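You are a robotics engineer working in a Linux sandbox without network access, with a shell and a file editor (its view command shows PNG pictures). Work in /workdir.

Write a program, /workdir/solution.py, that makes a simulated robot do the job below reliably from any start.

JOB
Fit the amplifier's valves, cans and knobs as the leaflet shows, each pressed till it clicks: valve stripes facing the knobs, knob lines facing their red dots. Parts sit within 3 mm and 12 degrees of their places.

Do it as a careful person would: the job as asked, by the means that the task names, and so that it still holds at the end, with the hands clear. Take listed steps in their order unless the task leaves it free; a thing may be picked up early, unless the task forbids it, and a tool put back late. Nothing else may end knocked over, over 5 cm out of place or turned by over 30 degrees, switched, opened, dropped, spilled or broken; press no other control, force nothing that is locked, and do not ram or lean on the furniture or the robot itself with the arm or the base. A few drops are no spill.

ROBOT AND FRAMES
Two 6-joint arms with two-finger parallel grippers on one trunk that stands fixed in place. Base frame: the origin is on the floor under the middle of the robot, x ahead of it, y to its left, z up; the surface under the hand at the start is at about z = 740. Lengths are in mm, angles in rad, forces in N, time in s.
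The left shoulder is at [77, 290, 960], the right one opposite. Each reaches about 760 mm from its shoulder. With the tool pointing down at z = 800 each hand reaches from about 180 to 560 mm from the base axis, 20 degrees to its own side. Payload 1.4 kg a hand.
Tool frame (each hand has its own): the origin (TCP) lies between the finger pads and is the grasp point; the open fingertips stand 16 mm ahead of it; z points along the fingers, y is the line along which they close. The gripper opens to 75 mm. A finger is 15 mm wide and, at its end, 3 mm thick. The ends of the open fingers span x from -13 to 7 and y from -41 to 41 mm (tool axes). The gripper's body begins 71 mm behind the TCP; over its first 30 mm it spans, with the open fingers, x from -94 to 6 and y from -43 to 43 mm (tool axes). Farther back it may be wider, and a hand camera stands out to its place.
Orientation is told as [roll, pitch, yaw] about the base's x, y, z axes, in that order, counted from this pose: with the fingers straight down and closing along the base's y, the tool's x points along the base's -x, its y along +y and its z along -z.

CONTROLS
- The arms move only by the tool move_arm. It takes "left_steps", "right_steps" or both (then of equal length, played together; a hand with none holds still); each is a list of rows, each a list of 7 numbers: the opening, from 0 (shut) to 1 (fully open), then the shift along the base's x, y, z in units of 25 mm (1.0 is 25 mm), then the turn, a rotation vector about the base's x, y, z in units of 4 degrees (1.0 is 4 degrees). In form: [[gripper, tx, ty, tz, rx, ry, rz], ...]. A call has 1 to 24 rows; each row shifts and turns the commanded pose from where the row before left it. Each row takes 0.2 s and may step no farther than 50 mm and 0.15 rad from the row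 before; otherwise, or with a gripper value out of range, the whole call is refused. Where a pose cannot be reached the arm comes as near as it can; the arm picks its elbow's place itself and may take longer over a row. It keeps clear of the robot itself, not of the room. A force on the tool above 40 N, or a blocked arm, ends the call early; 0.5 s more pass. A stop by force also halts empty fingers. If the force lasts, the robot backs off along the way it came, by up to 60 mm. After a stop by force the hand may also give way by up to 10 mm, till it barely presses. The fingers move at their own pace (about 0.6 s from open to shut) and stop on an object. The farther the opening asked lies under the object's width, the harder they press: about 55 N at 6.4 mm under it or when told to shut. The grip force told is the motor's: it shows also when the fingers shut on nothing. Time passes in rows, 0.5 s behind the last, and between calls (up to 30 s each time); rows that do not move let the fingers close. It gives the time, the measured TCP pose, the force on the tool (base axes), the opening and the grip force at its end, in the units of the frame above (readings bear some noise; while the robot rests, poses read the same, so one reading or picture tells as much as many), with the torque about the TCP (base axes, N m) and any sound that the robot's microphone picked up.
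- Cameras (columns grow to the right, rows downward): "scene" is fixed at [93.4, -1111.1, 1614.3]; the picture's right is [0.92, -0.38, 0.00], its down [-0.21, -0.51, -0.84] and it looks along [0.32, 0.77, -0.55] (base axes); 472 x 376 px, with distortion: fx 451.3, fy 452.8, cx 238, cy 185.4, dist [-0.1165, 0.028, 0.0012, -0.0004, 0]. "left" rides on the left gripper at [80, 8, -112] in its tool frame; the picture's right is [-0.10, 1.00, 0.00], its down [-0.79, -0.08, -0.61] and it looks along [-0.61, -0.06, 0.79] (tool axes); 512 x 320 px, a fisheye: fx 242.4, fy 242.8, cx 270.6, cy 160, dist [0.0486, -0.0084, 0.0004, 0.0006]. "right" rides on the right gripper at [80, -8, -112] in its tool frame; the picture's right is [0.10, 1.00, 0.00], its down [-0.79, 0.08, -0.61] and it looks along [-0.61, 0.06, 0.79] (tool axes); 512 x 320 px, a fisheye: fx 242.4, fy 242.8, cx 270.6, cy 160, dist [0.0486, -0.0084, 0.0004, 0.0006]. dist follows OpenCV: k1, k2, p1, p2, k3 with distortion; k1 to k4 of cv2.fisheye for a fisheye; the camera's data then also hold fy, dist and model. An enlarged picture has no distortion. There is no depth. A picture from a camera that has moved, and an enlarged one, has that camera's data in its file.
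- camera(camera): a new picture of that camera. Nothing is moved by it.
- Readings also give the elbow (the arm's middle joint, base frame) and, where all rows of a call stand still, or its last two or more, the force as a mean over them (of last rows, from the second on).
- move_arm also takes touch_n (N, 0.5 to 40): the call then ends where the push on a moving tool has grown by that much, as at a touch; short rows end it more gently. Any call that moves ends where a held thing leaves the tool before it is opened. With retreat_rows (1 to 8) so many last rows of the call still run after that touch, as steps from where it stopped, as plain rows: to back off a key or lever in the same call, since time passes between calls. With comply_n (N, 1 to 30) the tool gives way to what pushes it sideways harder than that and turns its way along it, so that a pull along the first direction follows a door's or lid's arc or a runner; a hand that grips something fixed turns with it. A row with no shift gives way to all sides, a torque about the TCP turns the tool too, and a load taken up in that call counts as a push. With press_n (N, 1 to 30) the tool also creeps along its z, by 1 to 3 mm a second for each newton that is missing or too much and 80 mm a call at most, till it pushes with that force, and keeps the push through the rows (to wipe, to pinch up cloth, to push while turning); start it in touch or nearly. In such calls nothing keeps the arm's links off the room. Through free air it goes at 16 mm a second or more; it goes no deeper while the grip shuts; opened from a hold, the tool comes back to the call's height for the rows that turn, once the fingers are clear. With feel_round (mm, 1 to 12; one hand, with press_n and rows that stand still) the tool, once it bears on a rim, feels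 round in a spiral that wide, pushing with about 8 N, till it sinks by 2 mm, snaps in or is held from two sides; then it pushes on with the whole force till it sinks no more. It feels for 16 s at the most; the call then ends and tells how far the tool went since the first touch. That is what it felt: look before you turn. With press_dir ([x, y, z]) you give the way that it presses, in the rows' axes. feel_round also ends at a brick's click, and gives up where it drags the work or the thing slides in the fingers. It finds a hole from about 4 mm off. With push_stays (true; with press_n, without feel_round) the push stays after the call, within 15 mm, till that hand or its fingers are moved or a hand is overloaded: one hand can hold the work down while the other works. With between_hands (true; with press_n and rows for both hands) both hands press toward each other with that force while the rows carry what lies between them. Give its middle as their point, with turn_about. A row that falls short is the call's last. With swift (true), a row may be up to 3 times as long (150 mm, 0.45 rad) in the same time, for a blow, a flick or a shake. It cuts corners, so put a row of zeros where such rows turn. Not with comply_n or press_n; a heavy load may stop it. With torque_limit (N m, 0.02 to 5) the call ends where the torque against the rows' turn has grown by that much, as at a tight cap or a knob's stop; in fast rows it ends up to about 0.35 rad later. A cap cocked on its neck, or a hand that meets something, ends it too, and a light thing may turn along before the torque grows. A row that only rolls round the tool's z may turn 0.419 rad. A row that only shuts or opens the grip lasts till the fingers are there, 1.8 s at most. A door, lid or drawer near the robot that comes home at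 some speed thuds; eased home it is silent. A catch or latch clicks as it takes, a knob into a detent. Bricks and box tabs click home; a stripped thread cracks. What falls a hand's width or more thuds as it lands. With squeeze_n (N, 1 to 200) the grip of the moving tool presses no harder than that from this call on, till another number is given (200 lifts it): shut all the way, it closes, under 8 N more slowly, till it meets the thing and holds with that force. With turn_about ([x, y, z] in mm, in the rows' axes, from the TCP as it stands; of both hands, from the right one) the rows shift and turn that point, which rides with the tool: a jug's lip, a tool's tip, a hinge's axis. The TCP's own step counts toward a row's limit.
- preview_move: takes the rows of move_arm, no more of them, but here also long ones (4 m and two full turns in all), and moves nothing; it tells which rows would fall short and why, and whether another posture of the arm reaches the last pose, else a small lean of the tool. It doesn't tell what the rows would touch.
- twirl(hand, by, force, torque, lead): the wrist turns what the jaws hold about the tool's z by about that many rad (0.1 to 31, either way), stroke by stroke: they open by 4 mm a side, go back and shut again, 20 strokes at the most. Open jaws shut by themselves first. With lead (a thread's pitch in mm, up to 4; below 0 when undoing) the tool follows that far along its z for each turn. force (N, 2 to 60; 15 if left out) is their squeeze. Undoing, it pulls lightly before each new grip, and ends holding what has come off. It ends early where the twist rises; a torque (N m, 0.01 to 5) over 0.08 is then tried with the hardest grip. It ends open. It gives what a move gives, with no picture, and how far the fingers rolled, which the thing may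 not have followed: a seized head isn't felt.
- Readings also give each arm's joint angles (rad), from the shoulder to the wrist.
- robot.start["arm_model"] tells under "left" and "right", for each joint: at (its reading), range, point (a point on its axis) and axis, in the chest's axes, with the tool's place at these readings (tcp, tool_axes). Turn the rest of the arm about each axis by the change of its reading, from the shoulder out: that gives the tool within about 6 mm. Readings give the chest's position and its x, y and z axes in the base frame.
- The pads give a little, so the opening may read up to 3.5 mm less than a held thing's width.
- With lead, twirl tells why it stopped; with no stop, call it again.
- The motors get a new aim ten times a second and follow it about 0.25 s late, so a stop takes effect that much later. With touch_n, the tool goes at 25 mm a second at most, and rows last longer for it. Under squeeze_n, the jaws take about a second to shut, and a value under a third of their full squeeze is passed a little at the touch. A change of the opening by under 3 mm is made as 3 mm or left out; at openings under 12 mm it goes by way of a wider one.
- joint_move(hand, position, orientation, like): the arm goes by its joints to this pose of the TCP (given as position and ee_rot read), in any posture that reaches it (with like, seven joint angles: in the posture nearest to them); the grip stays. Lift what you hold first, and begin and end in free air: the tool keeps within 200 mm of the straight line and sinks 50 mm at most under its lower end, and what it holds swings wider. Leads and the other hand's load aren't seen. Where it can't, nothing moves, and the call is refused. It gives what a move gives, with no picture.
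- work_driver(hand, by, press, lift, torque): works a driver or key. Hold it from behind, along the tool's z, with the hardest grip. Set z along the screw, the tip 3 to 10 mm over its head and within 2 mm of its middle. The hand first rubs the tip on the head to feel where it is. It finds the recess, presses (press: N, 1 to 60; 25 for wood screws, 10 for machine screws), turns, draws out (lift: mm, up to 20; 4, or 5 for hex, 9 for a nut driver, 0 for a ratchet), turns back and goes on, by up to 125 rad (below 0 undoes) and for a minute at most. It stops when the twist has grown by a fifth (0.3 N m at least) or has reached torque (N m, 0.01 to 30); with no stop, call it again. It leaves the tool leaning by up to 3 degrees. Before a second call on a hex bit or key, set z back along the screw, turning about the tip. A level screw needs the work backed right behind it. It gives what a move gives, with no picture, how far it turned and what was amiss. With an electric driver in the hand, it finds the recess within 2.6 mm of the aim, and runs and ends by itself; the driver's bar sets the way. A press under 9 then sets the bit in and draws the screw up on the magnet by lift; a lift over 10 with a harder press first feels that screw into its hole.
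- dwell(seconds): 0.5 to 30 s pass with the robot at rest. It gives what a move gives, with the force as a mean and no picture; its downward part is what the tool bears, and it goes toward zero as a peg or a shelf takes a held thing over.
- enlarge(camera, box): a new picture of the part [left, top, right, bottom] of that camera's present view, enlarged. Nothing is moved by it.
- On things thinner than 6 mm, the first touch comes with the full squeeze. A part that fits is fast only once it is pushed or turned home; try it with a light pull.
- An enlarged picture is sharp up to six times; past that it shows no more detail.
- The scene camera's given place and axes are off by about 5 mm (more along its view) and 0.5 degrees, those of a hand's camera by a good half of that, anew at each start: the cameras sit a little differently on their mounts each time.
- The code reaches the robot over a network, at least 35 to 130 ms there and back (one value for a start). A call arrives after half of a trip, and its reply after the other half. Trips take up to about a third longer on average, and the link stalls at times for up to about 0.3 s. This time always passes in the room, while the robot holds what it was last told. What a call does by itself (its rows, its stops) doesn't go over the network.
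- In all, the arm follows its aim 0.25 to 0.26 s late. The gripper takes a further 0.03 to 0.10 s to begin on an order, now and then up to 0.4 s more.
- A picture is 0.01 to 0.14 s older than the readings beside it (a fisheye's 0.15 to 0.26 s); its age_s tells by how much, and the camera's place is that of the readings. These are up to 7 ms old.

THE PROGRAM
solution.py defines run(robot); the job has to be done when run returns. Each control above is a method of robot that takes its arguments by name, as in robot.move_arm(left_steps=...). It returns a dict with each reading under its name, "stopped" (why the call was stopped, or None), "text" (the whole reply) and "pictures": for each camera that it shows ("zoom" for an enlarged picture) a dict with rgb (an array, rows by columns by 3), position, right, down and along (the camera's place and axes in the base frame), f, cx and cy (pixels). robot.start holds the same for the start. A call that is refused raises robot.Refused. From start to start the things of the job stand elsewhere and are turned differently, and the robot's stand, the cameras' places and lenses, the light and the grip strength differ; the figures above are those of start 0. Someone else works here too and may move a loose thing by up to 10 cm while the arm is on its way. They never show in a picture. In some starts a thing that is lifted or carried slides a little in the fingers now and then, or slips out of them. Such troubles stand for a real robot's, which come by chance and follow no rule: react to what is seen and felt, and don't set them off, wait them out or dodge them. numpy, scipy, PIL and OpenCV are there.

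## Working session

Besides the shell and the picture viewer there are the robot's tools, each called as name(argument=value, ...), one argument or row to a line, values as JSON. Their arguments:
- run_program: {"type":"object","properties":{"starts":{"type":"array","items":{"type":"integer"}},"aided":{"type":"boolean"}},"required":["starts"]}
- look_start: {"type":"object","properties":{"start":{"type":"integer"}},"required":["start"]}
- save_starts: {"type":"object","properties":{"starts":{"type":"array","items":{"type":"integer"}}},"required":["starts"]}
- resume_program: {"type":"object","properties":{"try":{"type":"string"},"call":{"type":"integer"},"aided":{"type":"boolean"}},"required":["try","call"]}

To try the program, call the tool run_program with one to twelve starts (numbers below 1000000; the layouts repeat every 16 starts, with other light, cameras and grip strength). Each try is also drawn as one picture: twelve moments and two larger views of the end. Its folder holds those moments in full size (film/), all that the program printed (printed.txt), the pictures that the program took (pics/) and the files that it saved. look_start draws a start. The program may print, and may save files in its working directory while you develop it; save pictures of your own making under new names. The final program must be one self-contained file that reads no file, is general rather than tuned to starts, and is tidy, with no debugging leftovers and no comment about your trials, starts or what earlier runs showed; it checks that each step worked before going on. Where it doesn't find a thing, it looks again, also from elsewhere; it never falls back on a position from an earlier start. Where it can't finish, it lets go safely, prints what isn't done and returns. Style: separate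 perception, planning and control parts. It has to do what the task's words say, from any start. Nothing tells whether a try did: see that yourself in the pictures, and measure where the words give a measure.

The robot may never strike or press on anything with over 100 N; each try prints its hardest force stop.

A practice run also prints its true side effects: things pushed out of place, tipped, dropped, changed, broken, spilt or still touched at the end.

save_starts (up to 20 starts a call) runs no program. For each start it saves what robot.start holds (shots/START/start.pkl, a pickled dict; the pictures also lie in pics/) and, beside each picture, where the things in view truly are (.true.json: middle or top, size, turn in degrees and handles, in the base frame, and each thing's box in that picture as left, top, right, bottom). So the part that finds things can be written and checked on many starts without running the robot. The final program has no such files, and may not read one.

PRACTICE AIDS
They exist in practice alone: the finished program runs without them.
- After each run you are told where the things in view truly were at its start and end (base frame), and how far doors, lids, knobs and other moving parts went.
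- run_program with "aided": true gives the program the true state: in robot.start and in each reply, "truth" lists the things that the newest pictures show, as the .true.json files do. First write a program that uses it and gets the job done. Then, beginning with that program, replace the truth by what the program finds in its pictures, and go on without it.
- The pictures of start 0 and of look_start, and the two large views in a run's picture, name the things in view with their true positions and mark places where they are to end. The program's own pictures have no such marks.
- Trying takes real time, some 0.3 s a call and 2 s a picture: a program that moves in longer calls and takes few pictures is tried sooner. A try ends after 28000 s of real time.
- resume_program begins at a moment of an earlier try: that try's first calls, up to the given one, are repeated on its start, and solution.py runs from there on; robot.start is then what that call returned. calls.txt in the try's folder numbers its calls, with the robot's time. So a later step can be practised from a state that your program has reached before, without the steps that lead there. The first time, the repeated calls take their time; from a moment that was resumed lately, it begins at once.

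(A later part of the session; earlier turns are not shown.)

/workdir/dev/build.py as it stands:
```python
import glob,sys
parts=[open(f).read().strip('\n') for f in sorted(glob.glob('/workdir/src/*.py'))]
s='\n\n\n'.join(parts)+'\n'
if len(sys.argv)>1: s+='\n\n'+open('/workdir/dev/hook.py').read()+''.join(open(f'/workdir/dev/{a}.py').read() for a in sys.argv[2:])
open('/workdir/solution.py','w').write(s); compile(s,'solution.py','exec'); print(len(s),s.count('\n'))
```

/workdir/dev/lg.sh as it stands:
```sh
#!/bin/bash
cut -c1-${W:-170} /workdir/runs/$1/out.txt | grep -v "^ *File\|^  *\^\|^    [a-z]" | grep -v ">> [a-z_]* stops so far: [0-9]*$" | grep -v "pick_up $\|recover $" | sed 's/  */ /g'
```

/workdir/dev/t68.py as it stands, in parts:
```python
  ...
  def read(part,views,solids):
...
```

run_program(
  starts=[164,165,166,167,168,169,170,171,172,173,174,175],
  aided=true,
)

```text
start 164: the program ran to its end; ended at 1787 s after 853 calls; force stops 0; side effects: none; picture: runs/036_start164/film.png
truly, at the start (base frame, mm): valve amplifier middle [448.0, 38.0, 796.0], turned -4.0 degrees; rectifier valve middle [646.0, 296.0, 758.0], turned 163.0 degrees; power valve middle [595.0, 304.0, 794.0], turned -110.0 degrees; power valve middle [591.0, -262.0, 794.0], turned -41.0 degrees; driver valve middle [394.0, 347.0, 755.0], turned 151.0 degrees; driver valve middle [363.0, -212.0, 755.0], turned -95.0 degrees; screening can middle [525.0, 236.0, 792.0], turned -90.0 degrees; screening can middle [547.0, -177.0, 780.0], turned -126.0 degrees; tone knob middle [411.0, 238.0, 749.0], turned -98.0 degrees; volume knob middle [612.0, -150.0, 758.0], turned -180.0 degrees; tone knob middle [442.0, -339.0, 749.0], turned 89.0 degrees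; valve board middle [525.0, 270.0, 749.0], turned -90.0 degrees; knob board middle [522.0, -227.0, 749.0], turned -91.0 degrees
truly, at the end (base frame, mm): valve amplifier middle [448.0, 38.0, 796.0], turned -4.0 degrees; rectifier valve middle [453.0, 100.0, 830.0], turned -3.0 degrees; power valve middle [340.0, 42.0, 831.0], turned -4.0 degrees; power valve middle [555.0, 26.0, 831.0], turned -3.0 degrees; driver valve middle [408.0, 35.0, 818.0], turned -3.0 degrees; driver valve middle [487.0, 29.0, 818.0], turned -4.0 degrees; screening can middle [408.0, 35.0, 830.0], turned -74.0 degrees; screening can middle [487.0, 29.0, 830.0], turned -160.0 degrees; tone knob middle [525.0, -38.0, 804.0], turned -4.0 degrees; volume knob middle [443.0, -30.0, 804.0], turned -4.0 degrees; tone knob middle [361.0, -26.0, 804.0], turned -5.0 degrees; valve board middle [525.0, 270.0, 749.0], turned -90.0 degrees; knob board middle [522.0, -227.0, 749.0], turned -91.0 degrees
Trying again: the screening can does not click in this place, and may belong in the other.
Trying again: a screening can is not where it was.
All parts are fitted and have clicked home.

start 165: the program ran to its end; ended at 1448 s after 699 calls; force stops 0; side effects: none; picture: runs/036_start165/film.png
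truly, at the start (base frame, mm): valve amplifier middle [496.0, 12.0, 796.0], turned 173.0 degrees; rectifier valve middle [564.0, 186.0, 793.0], turned -73.0 degrees; power valve middle [585.0, 250.0, 794.0], turned -128.0 degrees; power valve middle [356.0, -257.0, 755.0], turned -89.0 degrees; driver valve middle [519.0, 272.0, 781.0], turned -93.0 degrees; driver valve middle [545.0, -404.0, 755.0], turned -178.0 degrees; screening can middle [427.0, 227.0, 780.0], turned -103.0 degrees; screening can middle [525.0, -246.0, 792.0], turned -90.0 degrees; tone knob middle [445.0, 287.0, 767.0], turned -69.0 degrees; volume knob middle [582.0, -255.0, 767.0], turned -96.0 degrees; tone knob middle [471.0, -402.0, 749.0], turned -96.0 degrees; valve board middle [508.0, 240.0, 749.0], turned -108.0 degrees; knob board middle [525.0, -280.0, 749.0], turned -90.0 degrees
truly, at the end (base frame, mm): valve amplifier middle [496.0, 12.0, 796.0], turned 173.0 degrees; rectifier valve middle [489.0, -49.0, 830.0], turned 174.0 degrees; power valve middle [604.0, 4.0, 831.0], turned 177.0 degrees; power valve middle [389.0, 29.0, 831.0], turned 172.0 degrees; driver valve middle [536.0, 14.0, 818.0], turned 174.0 degrees; driver valve middle [457.0, 23.0, 818.0], turned 173.0 degrees; screening can middle [536.0, 14.0, 830.0], turned 104.0 degrees; screening can middle [457.0, 23.0, 830.0], turned -99.0 degrees; tone knob middle [586.0, 72.0, 804.0], turned 173.0 degrees; volume knob middle [504.0, 80.0, 804.0], turned 173.0 degrees; tone knob middle [423.0, 91.0, 804.0], turned 175.0 degrees; knob board middle [525.0, -280.0, 749.0], turned -90.0 degrees; valve board middle [508.0, 240.0, 749.0], turned -108.0 degrees
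All parts are fitted and have clicked home.

start 166: the program ran to its end; ended at 1158 s after 574 calls; force stops 0; side effects: none; picture: runs/036_start166/film.png
truly, at the start (base frame, mm): valve amplifier middle [523.0, -87.0, 796.0], turned -90.0 degrees; rectifier valve middle [602.0, 141.0, 793.0], turned -63.0 degrees; power valve middle [626.0, 313.0, 755.0], turned -18.0 degrees; power valve middle [596.0, -369.0, 794.0], turned -35.0 degrees; driver valve middle [542.0, 218.0, 781.0], turned -83.0 degrees; driver valve middle [526.0, -376.0, 781.0], turned -125.0 degrees; screening can middle [512.0, 137.0, 780.0], turned -24.0 degrees; screening can middle [456.0, -345.0, 780.0], turned 19.0 degrees; tone knob middle [479.0, 204.0, 767.0], turned 142.0 degrees; volume knob middle [576.0, -290.0, 767.0], turned -71.0 degrees; tone knob middle [433.0, -405.0, 767.0], turned -27.0 degrees; knob board middle [523.0, -342.0, 749.0], turned -85.0 degrees
truly, at the end (base frame, mm): valve amplifier middle [523.0, -87.0, 796.0], turned -90.0 degrees; rectifier valve middle [585.0, -86.0, 830.0], turned -89.0 degrees; power valve middle [518.0, 21.0, 831.0], turned -91.0 degrees; power valve middle [520.0, -195.0, 831.0], turned -90.0 degrees; driver valve middle [517.0, -47.0, 818.0], turned -90.0 degrees; driver valve middle [517.0, -127.0, 818.0], turned -89.0 degrees; screening can middle [517.0, -47.0, 830.0], turned 76.0 degrees; screening can middle [517.0, -127.0, 830.0], turned -130.0 degrees; tone knob middle [453.0, -5.0, 804.0], turned -89.0 degrees; volume knob middle [455.0, -87.0, 804.0], turned -90.0 degrees; tone knob middle [454.0, -169.0, 804.0], turned -89.0 degrees; knob board middle [523.0, -342.0, 749.0],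 turned -85.0 degrees; valve board middle [537.0, 184.0, 749.0], turned -98.0 degrees
Trying again: a screening can is not where it was.
All parts are fitted and have clicked home.

start 167: the program ran to its end; ended at 1648 s after 769 calls; force stops 0; side effects: none; picture: runs/036_start167/film.png
truly, at the start (base frame, mm): valve amplifier middle [443.0, 106.0, 796.0], turned 3.0 degrees; rectifier valve middle [646.0, 359.0, 758.0], turned -18.0 degrees; power valve middle [546.0, 505.0, 755.0], turned -55.0 degrees; power valve middle [674.0, -221.0, 755.0], turned 104.0 degrees; driver valve middle [534.0, 442.0, 777.0], turned -84.0 degrees; driver valve middle [524.0, -148.0, 781.0], turned -132.0 degrees; screening can middle [519.0, 317.0, 792.0], turned -92.0 degrees; screening can middle [552.0, -11.0, 761.0], turned 94.0 degrees; tone knob middle [381.0, 340.0, 749.0], turned 141.0 degrees; volume knob middle [644.0, -81.0, 749.0], turned -29.0 degrees; tone knob middle [410.0, -166.0, 749.0], turned 85.0 degrees; knob board middle [525.0, -114.0, 749.0], turned -92.0 degrees; valve board middle [521.0, 351.0, 749.0], turned -92.0 degrees
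truly, at the end (base frame, mm): valve amplifier middle [443.0, 106.0, 796.0], turned 3.0 degrees; rectifier valve middle [440.0, 168.0, 830.0], turned 3.0 degrees; power valve middle [336.0, 98.0, 831.0], turned 1.0 degrees; power valve middle [551.0, 107.0, 831.0], turned 1.0 degrees; driver valve middle [483.0, 102.0, 818.0], turned 3.0 degrees; driver valve middle [404.0, 99.0, 818.0], turned 2.0 degrees; screening can middle [404.0, 99.0, 830.0], turned -133.0 degrees; screening can middle [483.0, 102.0, 830.0], turned 78.0 degrees; tone knob middle [528.0, 40.0, 804.0], turned 2.0 degrees; volume knob middle [446.0, 39.0, 804.0], turned 2.0 degrees; tone knob middle [365.0, 33.0, 804.0], turned 4.0 degrees; valve board middle [521.0, 351.0, 749.0], turned -92.0 degrees; knob board middle [525.0, -114.0, 749.0], turned -92.0 degrees
All parts are fitted and have clicked home.

start 168: the program ran to its end; ended at 1504 s after 706 calls; force stops 0; side effects: none; picture: runs/036_start168/film.png
truly, at the start (base frame, mm): valve amplifier middle [451.0, 36.0, 796.0], turned 1.0 degrees; rectifier valve middle [639.0, 252.0, 759.0], turned 104.0 degrees; power valve middle [453.0, 453.0, 755.0], turned 91.0 degrees; power valve middle [358.0, -193.0, 755.0], turned -91.0 degrees; driver valve middle [342.0, 347.0, 755.0], turned -2.0 degrees; driver valve middle [525.0, -214.0, 781.0], turned -130.0 degrees; screening can middle [525.0, 286.0, 792.0], turned -90.0 degrees; screening can middle [701.0, -142.0, 762.0], turned -6.0 degrees; tone knob middle [372.0, 259.0, 749.0], turned 86.0 degrees; volume knob middle [435.0, -131.0, 767.0], turned -36.0 degrees; tone knob middle [443.0, -290.0, 752.0], turned 44.0 degrees; valve board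 middle [525.0, 320.0, 749.0], turned -90.0 degrees; knob board middle [525.0, -180.0, 749.0], turned -90.0 degrees
truly, at the end (base frame, mm): valve amplifier middle [451.0, 36.0, 796.0], turned 1.0 degrees; rectifier valve middle [450.0, 98.0, 830.0], turned 1.0 degrees; power valve middle [343.0, 30.0, 831.0], turned 0.0 degrees; power valve middle [559.0, 34.0, 831.0], turned 1.0 degrees; driver valve middle [411.0, 30.0, 818.0], turned -1.0 degrees; driver valve middle [491.0, 31.0, 818.0], turned 2.0 degrees; screening can middle [411.0, 30.0, 830.0], turned -136.0 degrees; screening can middle [491.0, 31.0, 830.0], turned 80.0 degrees; tone knob middle [534.0, -32.0, 804.0], turned 1.0 degrees; volume knob middle [452.0, -32.0, 804.0], turned 0.0 degrees; tone knob middle [370.0, -35.0, 804.0], turned 1.0 degrees; valve board middle [525.0, 320.0, 749.0], turned -90.0 degrees; knob board middle [525.0, -180.0, 749.0], turned -90.0 degrees
All parts are fitted and have clicked home.

start 169: the program ran to its end; ended at 1352 s after 675 calls; force stops 0; side effects: none; picture: runs/036_start169/film.png
truly, at the start (base frame, mm): valve amplifier middle [484.0, -32.0, 796.0], turned -13.0 degrees; rectifier valve middle [586.0, 189.0, 793.0], turned -52.0 degrees; power valve middle [683.0, 260.0, 755.0], turned 93.0 degrees; power valve middle [594.0, -328.0, 794.0], turned -42.0 degrees; driver valve middle [512.0, 304.0, 755.0], turned 108.0 degrees; driver valve middle [524.0, -325.0, 781.0], turned -132.0 degrees; screening can middle [486.0, 162.0, 780.0], turned 84.0 degrees; screening can middle [695.0, -234.0, 762.0], turned 16.0 degrees; tone knob middle [418.0, 230.0, 767.0], turned -157.0 degrees; volume knob middle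 [373.0, -247.0, 749.0], turned -168.0 degrees; tone knob middle [440.0, -344.0, 767.0], turned 69.0 degrees; valve board middle [515.0, 219.0, 749.0], turned -87.0 degrees; knob board middle [526.0, -291.0, 749.0], turned -92.0 degrees
truly, at the end (base frame, mm): valve amplifier middle [484.0, -32.0, 796.0], turned -13.0 degrees; rectifier valve middle [498.0, 28.0, 830.0], turned -13.0 degrees; power valve middle [589.0, -60.0, 831.0], turned -14.0 degrees; power valve middle [378.0, -12.0, 831.0], turned -14.0 degrees; driver valve middle [444.0, -29.0, 818.0], turned -15.0 degrees; screening can middle [444.0, -29.0, 830.0], turned -116.0 degrees; screening can middle [522.0, -47.0, 830.0], turned 43.0 degrees; tone knob middle [389.0, -82.0, 804.0], turned -13.0 degrees; volume knob middle [469.0, -98.0, 804.0], turned -13.0 degrees; tone knob middle [549.0, -119.0, 804.0], turned -10.0 degrees; knob board middle [526.0, -291.0, 749.0], turned -92.0 degrees; valve board middle [515.0, 219.0, 749.0], turned -87.0 degrees
Trying again: the screening can does not click in this place, and may belong in the other.
All parts are fitted and have clicked home.

start 170: the program ran to its end; ended at 1275 s after 629 calls; force stops 0; side effects: none; picture: runs/036_start170/film.png
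truly, at the start (base frame, mm): valve amplifier middle [465.0, 12.0, 796.0], turned -24.0 degrees; rectifier valve middle [595.0, 236.0, 793.0], turned -55.0 degrees; power valve middle [742.0, 288.0, 755.0], turned -26.0 degrees; power valve middle [595.0, -264.0, 794.0], turned -40.0 degrees; driver valve middle [525.0, 304.0, 781.0], turned -75.0 degrees; driver valve middle [525.0, -264.0, 781.0], turned -130.0 degrees; screening can middle [525.0, 236.0, 792.0], turned -90.0 degrees; screening can middle [525.0, -196.0, 792.0], turned -90.0 degrees; tone knob middle [468.0, 156.0, 749.0], turned 171.0 degrees; volume knob middle [433.0, -210.0, 767.0], turned -141.0 degrees; tone knob middle [455.0, -264.0, 767.0], turned -35.0 degrees; valve board middle [525.0, 270.0, 749.0], turned -90.0 degrees; knob board middle [525.0, -230.0, 749.0], turned -90.0 degrees
truly, at the end (base frame, mm): valve amplifier middle [465.0, 12.0, 796.0], turned -24.0 degrees; rectifier valve middle [490.0, 69.0, 830.0], turned -25.0 degrees; power valve middle [562.0, -35.0, 831.0], turned -24.0 degrees; power valve middle [365.0, 52.0, 831.0], turned -25.0 degrees; driver valve middle [426.0, 23.0, 818.0], turned -25.0 degrees; driver valve middle [499.0, -9.0, 818.0], turned -25.0 degrees; screening can middle [426.0, 23.0, 830.0], turned -115.0 degrees; screening can middle [499.0, -9.0, 830.0], turned -109.0 degrees; tone knob middle [362.0, -18.0, 804.0], turned -26.0 degrees; volume knob middle [438.0, -50.0, 804.0], turned -24.0 degrees; tone knob middle [512.0, -85.0, 804.0], turned -24.0 degrees; valve board middle [525.0, 270.0, 749.0], turned -90.0 degrees; knob board middle [525.0, -230.0, 749.0], turned -90.0 degrees
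All parts are fitted and have clicked home.

start 171: the program ran to its end; ended at 1198 s after 587 calls; force stops 0; side effects: none; picture: runs/036_start171/film.png
truly, at the start (base frame, mm): valve amplifier middle [510.0, 17.0, 796.0], turned -4.0 degrees; rectifier valve middle [595.0, 186.0, 793.0], turned -55.0 degrees; power valve middle [595.0, 254.0, 794.0], turned -110.0 degrees; power valve middle [592.0, -308.0, 794.0], turned -40.0 degrees; driver valve middle [525.0, 254.0, 781.0], turned -75.0 degrees; driver valve middle [483.0, -397.0, 755.0], turned -3.0 degrees; screening can middle [525.0, 186.0, 792.0], turned -90.0 degrees; screening can middle [608.0, -219.0, 780.0], turned -84.0 degrees; tone knob middle [435.0, 169.0, 767.0], turned -70.0 degrees; volume knob middle [537.0, -217.0, 767.0], turned 83.0 degrees; tone knob middle [423.0, -321.0, 767.0], turned -23.0 degrees; knob board middle [522.0, -274.0, 749.0], turned -90.0 degrees
truly, at the end (base frame, mm): valve amplifier middle [510.0, 17.0, 796.0], turned -4.0 degrees; rectifier valve middle [514.0, 79.0, 830.0], turned -6.0 degrees; power valve middle [402.0, 20.0, 831.0], turned -6.0 degrees; power valve middle [617.0, 6.0, 831.0], turned -6.0 degrees; driver valve middle [549.0, 8.0, 818.0], turned -3.0 degrees; driver valve middle [470.0, 14.0, 818.0], turned -6.0 degrees; screening can middle [470.0, 14.0, 830.0], turned -55.0 degrees; screening can middle [549.0, 8.0, 830.0], turned -147.0 degrees; tone knob middle [423.0, -47.0, 804.0], turned -6.0 degrees; volume knob middle [505.0, -51.0, 804.0], turned -3.0 degrees; tone knob middle [587.0, -58.0, 804.0], turned -7.0 degrees; knob board middle [522.0, -274.0, 749.0], turned -90.0 degrees; valve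 board middle [525.0, 220.0, 749.0], turned -90.0 degrees
All parts are fitted and have clicked home.

start 172: the program ran to its end; ended at 1606 s after 776 calls; force stops 0; side effects: none; picture: runs/036_start172/film.png
truly, at the start (base frame, mm): valve amplifier middle [519.0, 28.0, 796.0], turned -3.0 degrees; rectifier valve middle [697.0, 298.0, 758.0], turned 161.0 degrees; power valve middle [610.0, 330.0, 794.0], turned -96.0 degrees; power valve middle [697.0, -313.0, 755.0], turned 179.0 degrees; driver valve middle [463.0, 383.0, 755.0], turned -165.0 degrees; driver valve middle [575.0, -264.0, 781.0], turned -130.0 degrees; screening can middle [536.0, 217.0, 780.0], turned -127.0 degrees; screening can middle [605.0, -163.0, 780.0], turned 91.0 degrees; tone knob middle [449.0, 220.0, 749.0], turned -21.0 degrees; volume knob middle [509.0, -245.0, 767.0], turned 62.0 degrees; tone knob middle [475.0, -306.0, 749.0], turned 42.0 degrees; valve board middle [550.0, 280.0, 749.0], turned -76.0 degrees; knob board middle [575.0, -230.0, 749.0], turned -90.0 degrees
truly, at the end (base frame, mm): valve amplifier middle [519.0, 28.0, 796.0], turned -3.0 degrees; rectifier valve middle [522.0, 90.0, 830.0], turned -2.0 degrees; power valve middle [411.0, 29.0, 831.0], turned -3.0 degrees; power valve middle [627.0, 20.0, 831.0], turned -2.0 degrees; driver valve middle [479.0, 24.0, 818.0], turned -2.0 degrees; driver valve middle [559.0, 21.0, 818.0], turned -4.0 degrees; screening can middle [479.0, 24.0, 830.0], turned 121.0 degrees; screening can middle [559.0, 21.0, 830.0], turned -89.0 degrees; tone knob middle [434.0, -38.0, 804.0], turned -2.0 degrees; volume knob middle [516.0, -39.0, 804.0], turned -1.0 degrees; tone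 knob middle [598.0, -45.0, 804.0], turned -3.0 degrees; valve board middle [550.0, 280.0, 749.0], turned -76.0 degrees; knob board middle [575.0, -230.0, 749.0], turned -90.0 degrees
All parts are fitted and have clicked home.

start 173: the program ran to its end; ended at 1726 s after 814 calls; force stops 0; side effects: none; picture: runs/036_start173/film.png
truly, at the start (base frame, mm): valve amplifier middle [432.0, 1.0, 796.0], turned -15.0 degrees; rectifier valve middle [661.0, 196.0, 758.0], turned 103.0 degrees; power valve middle [599.0, 402.0, 755.0], turned 178.0 degrees; power valve middle [678.0, -277.0, 755.0], turned -140.0 degrees; driver valve middle [487.0, 351.0, 755.0], turned -97.0 degrees; driver valve middle [494.0, -274.0, 781.0], turned -133.0 degrees; screening can middle [685.0, 258.0, 762.0], turned -45.0 degrees; screening can middle [413.0, -205.0, 780.0], turned -94.0 degrees; tone knob middle [447.0, 228.0, 767.0], turned -91.0 degrees; volume knob middle [567.0, -193.0, 767.0], turned 172.0 degrees; tone knob middle [372.0, -291.0, 752.0], turned -83.0 degrees; valve board middle [525.0, 270.0, 749.0], turned -90.0 degrees; knob board middle [495.0, -240.0, 749.0], turned -93.0 degrees
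truly, at the end (base frame, mm): valve amplifier middle [432.0, 1.0, 796.0], turned -15.0 degrees; rectifier valve middle [448.0, 61.0, 830.0], turned -15.0 degrees; power valve middle [535.0, -31.0, 831.0], turned -14.0 degrees; power valve middle [327.0, 26.0, 831.0], turned -15.0 degrees; driver valve middle [469.0, -15.0, 818.0], turned -14.0 degrees; driver valve middle [392.0, 6.0, 818.0], turned -16.0 degrees; screening can middle [392.0, 6.0, 830.0], turned 7.0 degrees; screening can middle [469.0, -15.0, 830.0], turned -77.0 degrees; tone knob middle [493.0, -88.0, 804.0], turned -15.0 degrees; volume knob middle [414.0, -64.0, 804.0], turned -15.0 degrees; tone knob middle [335.0, -45.0, 804.0], turned -15.0 degrees; knob board middle [495.0, -240.0, 749.0], turned -93.0 degrees; valve board middle [524.0, 267.0, 749.0], turned -91.0 degrees
Trying again: a screening can is not where it was.
Trying again: a tone knob seems to have moved.
Trying again: a tone knob is not where it was.
All parts are fitted and have clicked home.

start 174: the program ran to its end; ended at 1512 s after 722 calls; force stops 0; side effects: none; picture: runs/036_start174/film.png
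truly, at the start (base frame, mm): valve amplifier middle [525.0, 120.0, 796.0], turned -90.0 degrees; rectifier valve middle [595.0, 336.0, 793.0], turned -55.0 degrees; power valve middle [675.0, 422.0, 759.0], turned 99.0 degrees; power valve middle [606.0, -158.0, 794.0], turned -35.0 degrees; driver valve middle [459.0, 490.0, 755.0], turned -173.0 degrees; driver valve middle [536.0, -163.0, 781.0], turned -125.0 degrees; screening can middle [525.0, 336.0, 792.0], turned -91.0 degrees; screening can middle [581.0, -94.0, 780.0], turned 44.0 degrees; tone knob middle [448.0, 394.0, 767.0], turned 92.0 degrees; volume knob middle [454.0, -77.0, 767.0], turned -87.0 degrees; tone knob middle [457.0, -268.0, 752.0], turned 124.0 degrees; valve board middle [525.0, 370.0, 749.0], turned -90.0 degrees; knob board middle [533.0, -130.0, 749.0], turned -85.0 degrees
truly, at the end (base frame, mm): valve amplifier middle [525.0, 120.0, 796.0], turned -90.0 degrees; rectifier valve middle [587.0, 120.0, 830.0], turned -91.0 degrees; power valve middle [521.0, 228.0, 831.0], turned -91.0 degrees; power valve middle [521.0, 12.0, 831.0], turned -88.0 degrees; driver valve middle [519.0, 80.0, 818.0], turned -90.0 degrees; driver valve middle [519.0, 160.0, 818.0], turned -91.0 degrees; screening can middle [519.0, 160.0, 830.0], turned -62.0 degrees; screening can middle [519.0, 80.0, 830.0], turned 110.0 degrees; tone knob middle [455.0, 202.0, 804.0], turned -91.0 degrees; volume knob middle [457.0, 120.0, 804.0], turned -91.0 degrees; tone knob middle [455.0, 38.0, 804.0], turned -91.0 degrees; valve board middle [524.0, 370.0, 749.0], turned -90.0 degrees; knob board middle [534.0, -130.0, 749.0], turned -85.0 degrees
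Trying again: the left arm: a row fell short.
All parts are fitted and have clicked home.

start 175: the program ran to its end; ended at 1736 s after 825 calls; force stops 0; side effects: none; picture: runs/036_start175/film.png
truly, at the start (base frame, mm): valve amplifier middle [490.0, 44.0, 796.0], turned 7.0 degrees; rectifier valve middle [709.0, 288.0, 758.0], turned 125.0 degrees; power valve middle [758.0, 339.0, 755.0], turned -157.0 degrees; power valve middle [564.0, -314.0, 755.0], turned 101.0 degrees; driver valve middle [470.0, 394.0, 755.0], turned -72.0 degrees; driver valve middle [544.0, -209.0, 781.0], turned -130.0 degrees; screening can middle [480.0, 177.0, 779.0], turned -97.0 degrees; screening can middle [512.0, -131.0, 780.0], turned 71.0 degrees; tone knob middle [465.0, 320.0, 767.0], turned -105.0 degrees; volume knob middle [618.0, -128.0, 767.0], turned -107.0 degrees; tone knob middle [474.0, -209.0, 767.0], turned -35.0 degrees; valve board middle [549.0, 296.0, 749.0], turned -97.0 degrees; knob board middle [544.0, -175.0, 749.0], turned -90.0 degrees
truly, at the end (base frame, mm): valve amplifier middle [490.0, 44.0, 796.0], turned 7.0 degrees; rectifier valve middle [483.0, 105.0, 830.0], turned 7.0 degrees; power valve middle [598.0, 53.0, 831.0], turned 7.0 degrees; power valve middle [384.0, 27.0, 831.0], turned 6.0 degrees; driver valve middle [451.0, 33.0, 818.0], turned 8.0 degrees; driver valve middle [531.0, 43.0, 818.0], turned 7.0 degrees; screening can middle [451.0, 33.0, 830.0], turned -106.0 degrees; screening can middle [531.0, 43.0, 830.0], turned -103.0 degrees; tone knob middle [417.0, -36.0, 804.0], turned 7.0 degrees; volume knob middle [499.0, -24.0, 804.0], turned 7.0 degrees; tone knob middle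 [580.0, -16.0, 804.0], turned 8.0 degrees; valve board middle [549.0, 296.0, 749.0], turned -97.0 degrees; knob board middle [544.0, -175.0, 749.0], turned -90.0 degrees
Trying again: a power valve is not where it was.
Trying again: the left arm cannot reach along its way.
All parts are fitted and have clicked home.
```

```bash
cd /workdir; cp -r src src_036 2>/dev/null; grep heard runs/036*/out.txt | grep -v snap | cut -c1-200; echo; W=170 dev/lg.sh 036_start174 | grep -v "vs edges" | grep -B9 -A7 "fell short" | head -30; echo; W=170 dev/lg.sh 036_start175 | grep -v "vs edges" | grep -B9 -A7 "cannot reach along" | head -30; grep -h ">>" runs/036*/out.txt | grep -v "heard: snap$" | sed 's/^.*>> //' | cut -c1-90 | sed 's/[0-9]\+/N/g' | sort | uniq -c | sort -rn | head
```

```text
 641 #306 measure_held: True doubt 28 
 650 #310 fit_held: v[(88, 'l0'), (89, 'r0')] play 2 d[-0. 0.5 -0.8 -1.5 0.1] score 0.90 sight 1.92 err[-0.2 -0.8 -1.6] tilt 98/98
 650 #310 measure_held: True doubt 25 
 666 #318 fit_held: v[(90, 'l0'), (91, 'r20')] play 2 d[ 0.1 0.5 -0.6 -0.3 0.1] score 0.91 sight 1.90 err[-1. -0.7 -1.4] tilt 106/106
 666 #318 measure_held: True doubt 24 
 666 #318 inspect: oriented False doubt 24
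 666 #318 plan_meeting: 6.6
 666 #318 hand_over left
 673 #320 >> move_arm left hand out of reach, approached as far as the arm can: row 22 (row 22: the arm would meet the robot's body; short by 7.0 mm and 0.0 rad)
 680 #322 hand_over TROUBLE the left arm: a row fell short
 680 #322 bring_home TROUBLE the left arm: a row fell short
 681 #324 fit_held: v[(92, 'l0')] play 1 d[-0. 0.2 0.2 0.5 0. ] score 0.96 sight 1.00 err[-0.1 -0.4 -1.1] tilt 62/63
 681 #324 measure_held: True doubt 23 
 696 #330 fit_held: v[(93, 'l0'), (94, 'r26')] play 2 d[-0. -0.3 0.5 -0.2 -0.4] score 0.93 sight 1.86 err[ 0.2 -0.9 -1.8] tilt 88/88
 696 #330 measure_held: True doubt 26 
 710 #335 fit_held: v[(95, 'l0'), (96, 'r0')] play 2 d[ 0. 0. -0.4 0.2 0.2] score 0.91 sight 1.92 err[-0.4 -0.5 -1.8] tilt 97/97
 710 #335 measure_held: True doubt 26 
 722 #341 fit_held: v[(97, 'l0'), (98, 'r0')] play 2 d[-0.1 0.9 -0.9 -1.5 0.5] score 0.90 sight 1.83 err[ 1.2 -0.5 -1.8] tilt 107/107

 807 #365 let_in: False (18: z16.1 [-0.2 2.5]) (16: z15.6 [ 1.1 -0.2]) (16: z16.5 [-1. -0.1]) (7: z13.3 [ 2.8 -1. ]) (23: z18.5 [-0.7 1.1])
 808 #368 fit_held: v[(107, 'l0'), (108, 'r22')] play 1.5 d[ 0.1 0.2 -0.3 -0. -0.2] score 0.90 sight 1.58 err[-1.5 2. 0.2] tilt 0/2 roll -2
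 808 #368 measure_held: True doubt 3 roll -1
 819 #373 push: 6N z 13.3 xy [592.7 57.6]
 821 #374 let_in: False (18: z19.0 [0.4 0.6]) (16: z16.2 [-0. 1.1]) (16: z14.7 [0.2 0.5]) (7: z12.9 [ 3.2 -1.4]) (23: z19.6 [-0.8 0.1])
 823 #377 fit_held: v[(109, 'l0'), (110, 'r22')] play 1.5 d[-0.3 0.4 0.2 0.1 -0.1] score 0.89 sight 1.49 err[-0.8 2.4 -0.5] tilt 0/2 roll -1
 823 #377 measure_held: True doubt 3 roll 1
 835 #382 push: 6N z 13.5 xy [592.7 55.5]
 836 #383 let_in: False (18: z19.3 [ 0.8 -0.8]) (16: z17.4 [-0.8 -1.2]) (16: z15.0 [-1.7 -3. ]) (7: z13.1 [ 1.8 -2.7]) (23: z19.4 [-1.7 0.4])
 836 #383 lower TROUBLE the left arm cannot reach along its way
 838 #384 fit TROUBLE the left arm cannot reach along its way
 838 #384 bring_home TROUBLE the left arm cannot reach along its way
 842 #387 fit_held: v[(111, 'l7')] play 1 d[ 0.9 0.4 0.5 0.3 -1. ] score 0.90 sight 1.00 err[-0.3 1. 0.3] tilt 1/2 roll 1
 842 #387 measure_held: True doubt 3 roll 1
 850 #392 fit_held: v[(112, 'l0'), (113, 'r37')] play 2 d[ 1.3 -0.2 -0. 0.1 -0.2] score 0.90 sight 1.91 err[-0.8 0.1 0.2] tilt 46/46
 850 #392 measure_held: True doubt 3 
 850 #392 inspect: oriented True doubt 3
 850 #392 fit power valve left z [ 0.8 -8.8 -4.8] cost 2.1
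 866 #398 approach: anchor (115, 24)
      2 move_arm stopped in row N (left hand): the arm was blocked; the commanded pose is now the 
      2 move_arm heard: snap | stopped in row N (left hand): the arm was blocked; the commanded p
      1 move_arm stopped in row N (right hand): the arm was blocked; the commanded pose is now the
      1 move_arm left hand out of reach, approached as far as the arm can: row N (row N: the arm
      1 move_arm heard: snap | stopped in row N (left hand): the arm was blocked; the commanded po
```

```bash
cd /workdir; python dev/build.py; ls -la solution.py; wc -l solution.py; diff -rq src src_036 | head; grep -n -i -E "truth|debug|hook|trial|np\.save|imwrite|open\(" solution.py | cut -c1-160 | head -20
```

```text
300872 4133
-rw-r--r-- 1 agent agent 300872 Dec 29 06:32 solution.py
4133 solution.py
```

```bash
cd /workdir; python -c "import ast,sys; ast.parse(open('solution.py').read()); print('ok')"; awk 'length>120' solution.py | wc -l; sed -n 1,60p solution.py | cut -c1-130; grep -n "^class \|^def \|^# ==\|^# --" solution.py | cut -c1-110 | head -120; grep -n "print(" solution.py | cut -c1-150; python -m pyflakes solution.py 2>&1 | head
```

```text
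ok
0
"""Fits the valves, screening cans and knobs of a valve amplifier with two arms."""

import base64
import copy
import functools
import io
import itertools
import lzma
import re
from dataclasses import dataclass, field

import cv2
import numpy as np
from scipy import ndimage, special
from scipy.optimize import least_squares
from scipy.spatial.transform import Rotation


# ======================================================================================
# Geometry and kinematics (mm, rad, base frame; a pose is a 4 x 4 matrix)
# ======================================================================================

HANDS = ("left", "right")
SIDE = {"left": 1.0, "right": -1.0}
OTHER = {"left": "right", "right": "left"}
SHOULDERS = {hand: np.array([60, 300 * side, 960]) for hand, side in SIDE.items()}
UP = np.array([0.0, 0.0, 1.0])
TOOL_DOWN = np.diag([-1.0, 1.0, -1.0])
FULL_OPENING = 75.0
PAD = np.array([1.0, 0.0, 6.0])  # the point of the tool frame midway between the pads' middles
JOINT_LOW = np.array([-2.583, -1.536, 0.035, -1.536, 0.035, -2.059])
JOINT_HIGH = np.array([3.019, 2.059, 3.054, 1.536, 3.107, 2.059])
JOINT_STIFFNESS = np.array([80.0, 80.0, 80.0, 10.0, 10.0, 10.0])  # N m / rad
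DEG = np.pi / 180


def turn(axis, angle):
    """Rotation matrices about the coordinate axis 0, 1 or 2."""
    angle = np.asarray(angle, float)
    i, j = (axis + 1) % 3, (axis + 2) % 3
    R = np.zeros(angle.shape + (3, 3))
    R[..., axis, axis] = 1
    R[..., i, i] = R[..., j, j] = np.cos(angle)
    R[..., j, i] = np.sin(angle)
    R[..., i, j] = -R[..., j, i]
    return R


def rotation(vector):
    return cv2.Rodrigues(np.asarray(vector, float))[0]


def rotation_vector(R):
    return Rotation.from_matrix(R).as_rotvec()


def pose(R=np.eye(3), p=(0.0, 0.0, 0.0)):
    R, p = np.asarray(R, float), np.asarray(p, float)
    T = np.zeros(np.broadcast_shapes(R.shape[:-2], p.shape[:-1]) + (4, 4))
    T[..., :3, :3], T[..., :3, 3], T[..., 3, 3] = R, p, 1
19:# ======================================================================================
21:# ======================================================================================
37:def turn(axis, angle):
49:def rotation(vector):
53:def rotation_vector(R):
57:def pose(R=np.eye(3), p=(0.0, 0.0, 0.0)):
64:def inverse(T):
69:def apply(T, points):
77:def shifted(T, by):
81:def nudged(T, x):
86:def difference(A, B):
92:def distance(A, B):
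98:def straight(A, B, step, step_turn=0.1):
106:def unit(v):
110:def wrapped(angle):
114:def along_axis(axis, origin, toward=(1.0, 0.01, 0.02)):
121:def arm_chain(hand, q):
141:def forward(hand, q):
145:def backward(hand, T):
169:def sag(hand, q):
176:def camera_mount(hand):
183:# ======================================================================================
185:# ======================================================================================
199:class Kind:
233:def valve(name, label, base, bulb, grips, places, hover):
240:def knob(name, label, radius, places):
259:class Part:
292:class Solid:
305:def box(T, low, high):
310:def drum(T, radius, low, high):
314:def part_solids(kind, T):
318:def solids_of(parts):
322:def amplifier_solids(T):
329:def board_solid(T):
333:def leaflet_sheet(T):
338:def leaflet_solid(T):
342:def seat(kind, place, amplifier):
347:# ======================================================================================
349:# ======================================================================================
351:class View:
392:def sample(image, pixels, mode=cv2.INTER_LINEAR):
401:def plane_grid(xs, ys, z=0.0):
406:def parabola_peak(before, at, after):
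410:def plate_dots():
425:def dot_scores(view, camera, index, window):
446:def match_dots(view, camera, indices, window):
461:def common_shift(view, camera, indices, window=4.6):
469:def fit_camera(view, points, pixels, start, prior, spread, noise):
486:class PlateFix:
493:def track_plate(view, guess, spread, indices=range(len(DOTS))):
505:def plate_anchors(view):
527:def search_plate(view, spread):
551:class Calibration:
644:# ======================================================================================
646:# ======================================================================================
648:class Segmenter:
695:def hidden(eyes, points, solids, balls):
716:def in_sight(view, points, solids):
726:def lathe(profile, step=5):
731:def outlines_of(kind):
743:def hull_points(view, T, points, spacing):
758:def visible_outlines(outlines, T, views, solids, spacing=2.0):
771:def label_edges(view, label, points, pixels, normals, scale, reach):
780:def picture_edges(kind, view, label, points, pixels, normals, scale, reach):
801:def fit_outlines(outlines, T, views, solids, prior, reaches=(9, 6, 4, 3, 2, 2, 1.5, 1.5), spacing=2.0,
837:def near_pose(kind, T, shift, tilt):
843:def level_at(z):
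849:def surface_of(kind):
863:def agreement(kind, poses, views, solids, grain=1.0):
891:def flipped(kind, T):
895:def levelled(kind, T):
904:def refit(kind, T, views, solids):
920:def fit_held(kind, T, tool, views, solids, play):
949:def slid_poses(kind, T, tool):
960:def votes(views, labels, points):
978:def all_axes(count=300):
983:def detect_parts(kinds, views, low, high, solids, taken):
1003:def overlap(a, b):
1009:def detect_boards(views, solids):
1025:def fit_board(T, views, solids, doubt=30.0):
1032:def detect_leaflet(views, solids):
1055:def mark_patches(kind):
1064:def as_seen(part, view, solids):
1074:def read_mark(part, views, solids):
1084:def bell(angle, width):
1088:def mark_evidence(part, views, solids):
1111:def line_evidence(part, view, solids):
1129:def face_on(kind, eyes, points, normals):
1134:class Scene:
1293:# ======================================================================================
1295:# ======================================================================================
1311:def hand_balls(hand, opening):
1319:def part_balls(kind, T):
1329:def arm_balls(calibration, hand, q, carried):
1343:def ball_gap(a, a_radii, b, b_radii):
1349:class Room:
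1392:def joint_travel(a, b):
1397:def clear_run(rooms, start, goal, carried):
1410:def sprout(hand, tree, start, goal, rng):
1423:def plan_path(rooms, start, goal, carried, rng):
1447:def lifted(room, q, carried):
1459:def plan_trip(room, start, goal, carried, rng):
1473:def plan_escape(room, tool, carried):
1484:def viewpoints(room, target, distances, carried, rng, flattest, count=16000):
1500:def plan_view(room, now, carried, target, distances, earlier, worth, rng, flattest=25):
1514:def clear_share(eyes, points, solids, balls):
1519:def sight_worth(part, eyes, solids, balls, mark=2.0):
1546:def grasp_poses(roll, pitch, height, depth):
1553:def grip_depth(kind):
1558:def grasps_of(kind):
1564:def centred(grasp):
1573:def gap_cost(gap):
1577:def margin_cost(margin):
1581:def open_width(kind):
1585:def backed_off(tools, by):
1589:def likeness(tools, shunned):
1594:def stay_cost(room, kind, part, tools, opening, lift):
1609:def own_gap(kind, grasps, opened):
1616:def pressing_lead(hand, q):
1622:def press_cost(room, tools):
1276:                print(f"A {kind.name} is no longer in its place.")
2199:            print(f"Leaving out a view: {trouble}.")
2559:            print(f"A {kind.name} has come loose.")
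2745:                print(f"Trying again: {trouble}.")
2758:                print(f"While clearing the hands: {trouble}.")
2770:        print(f"Stopping: {trouble}.")
2773:    print("Not fitted: " + ", ".join(missing) + "." if missing else "All parts are fitted and have clicked home.")
python3.13: No module named pyflakes
```

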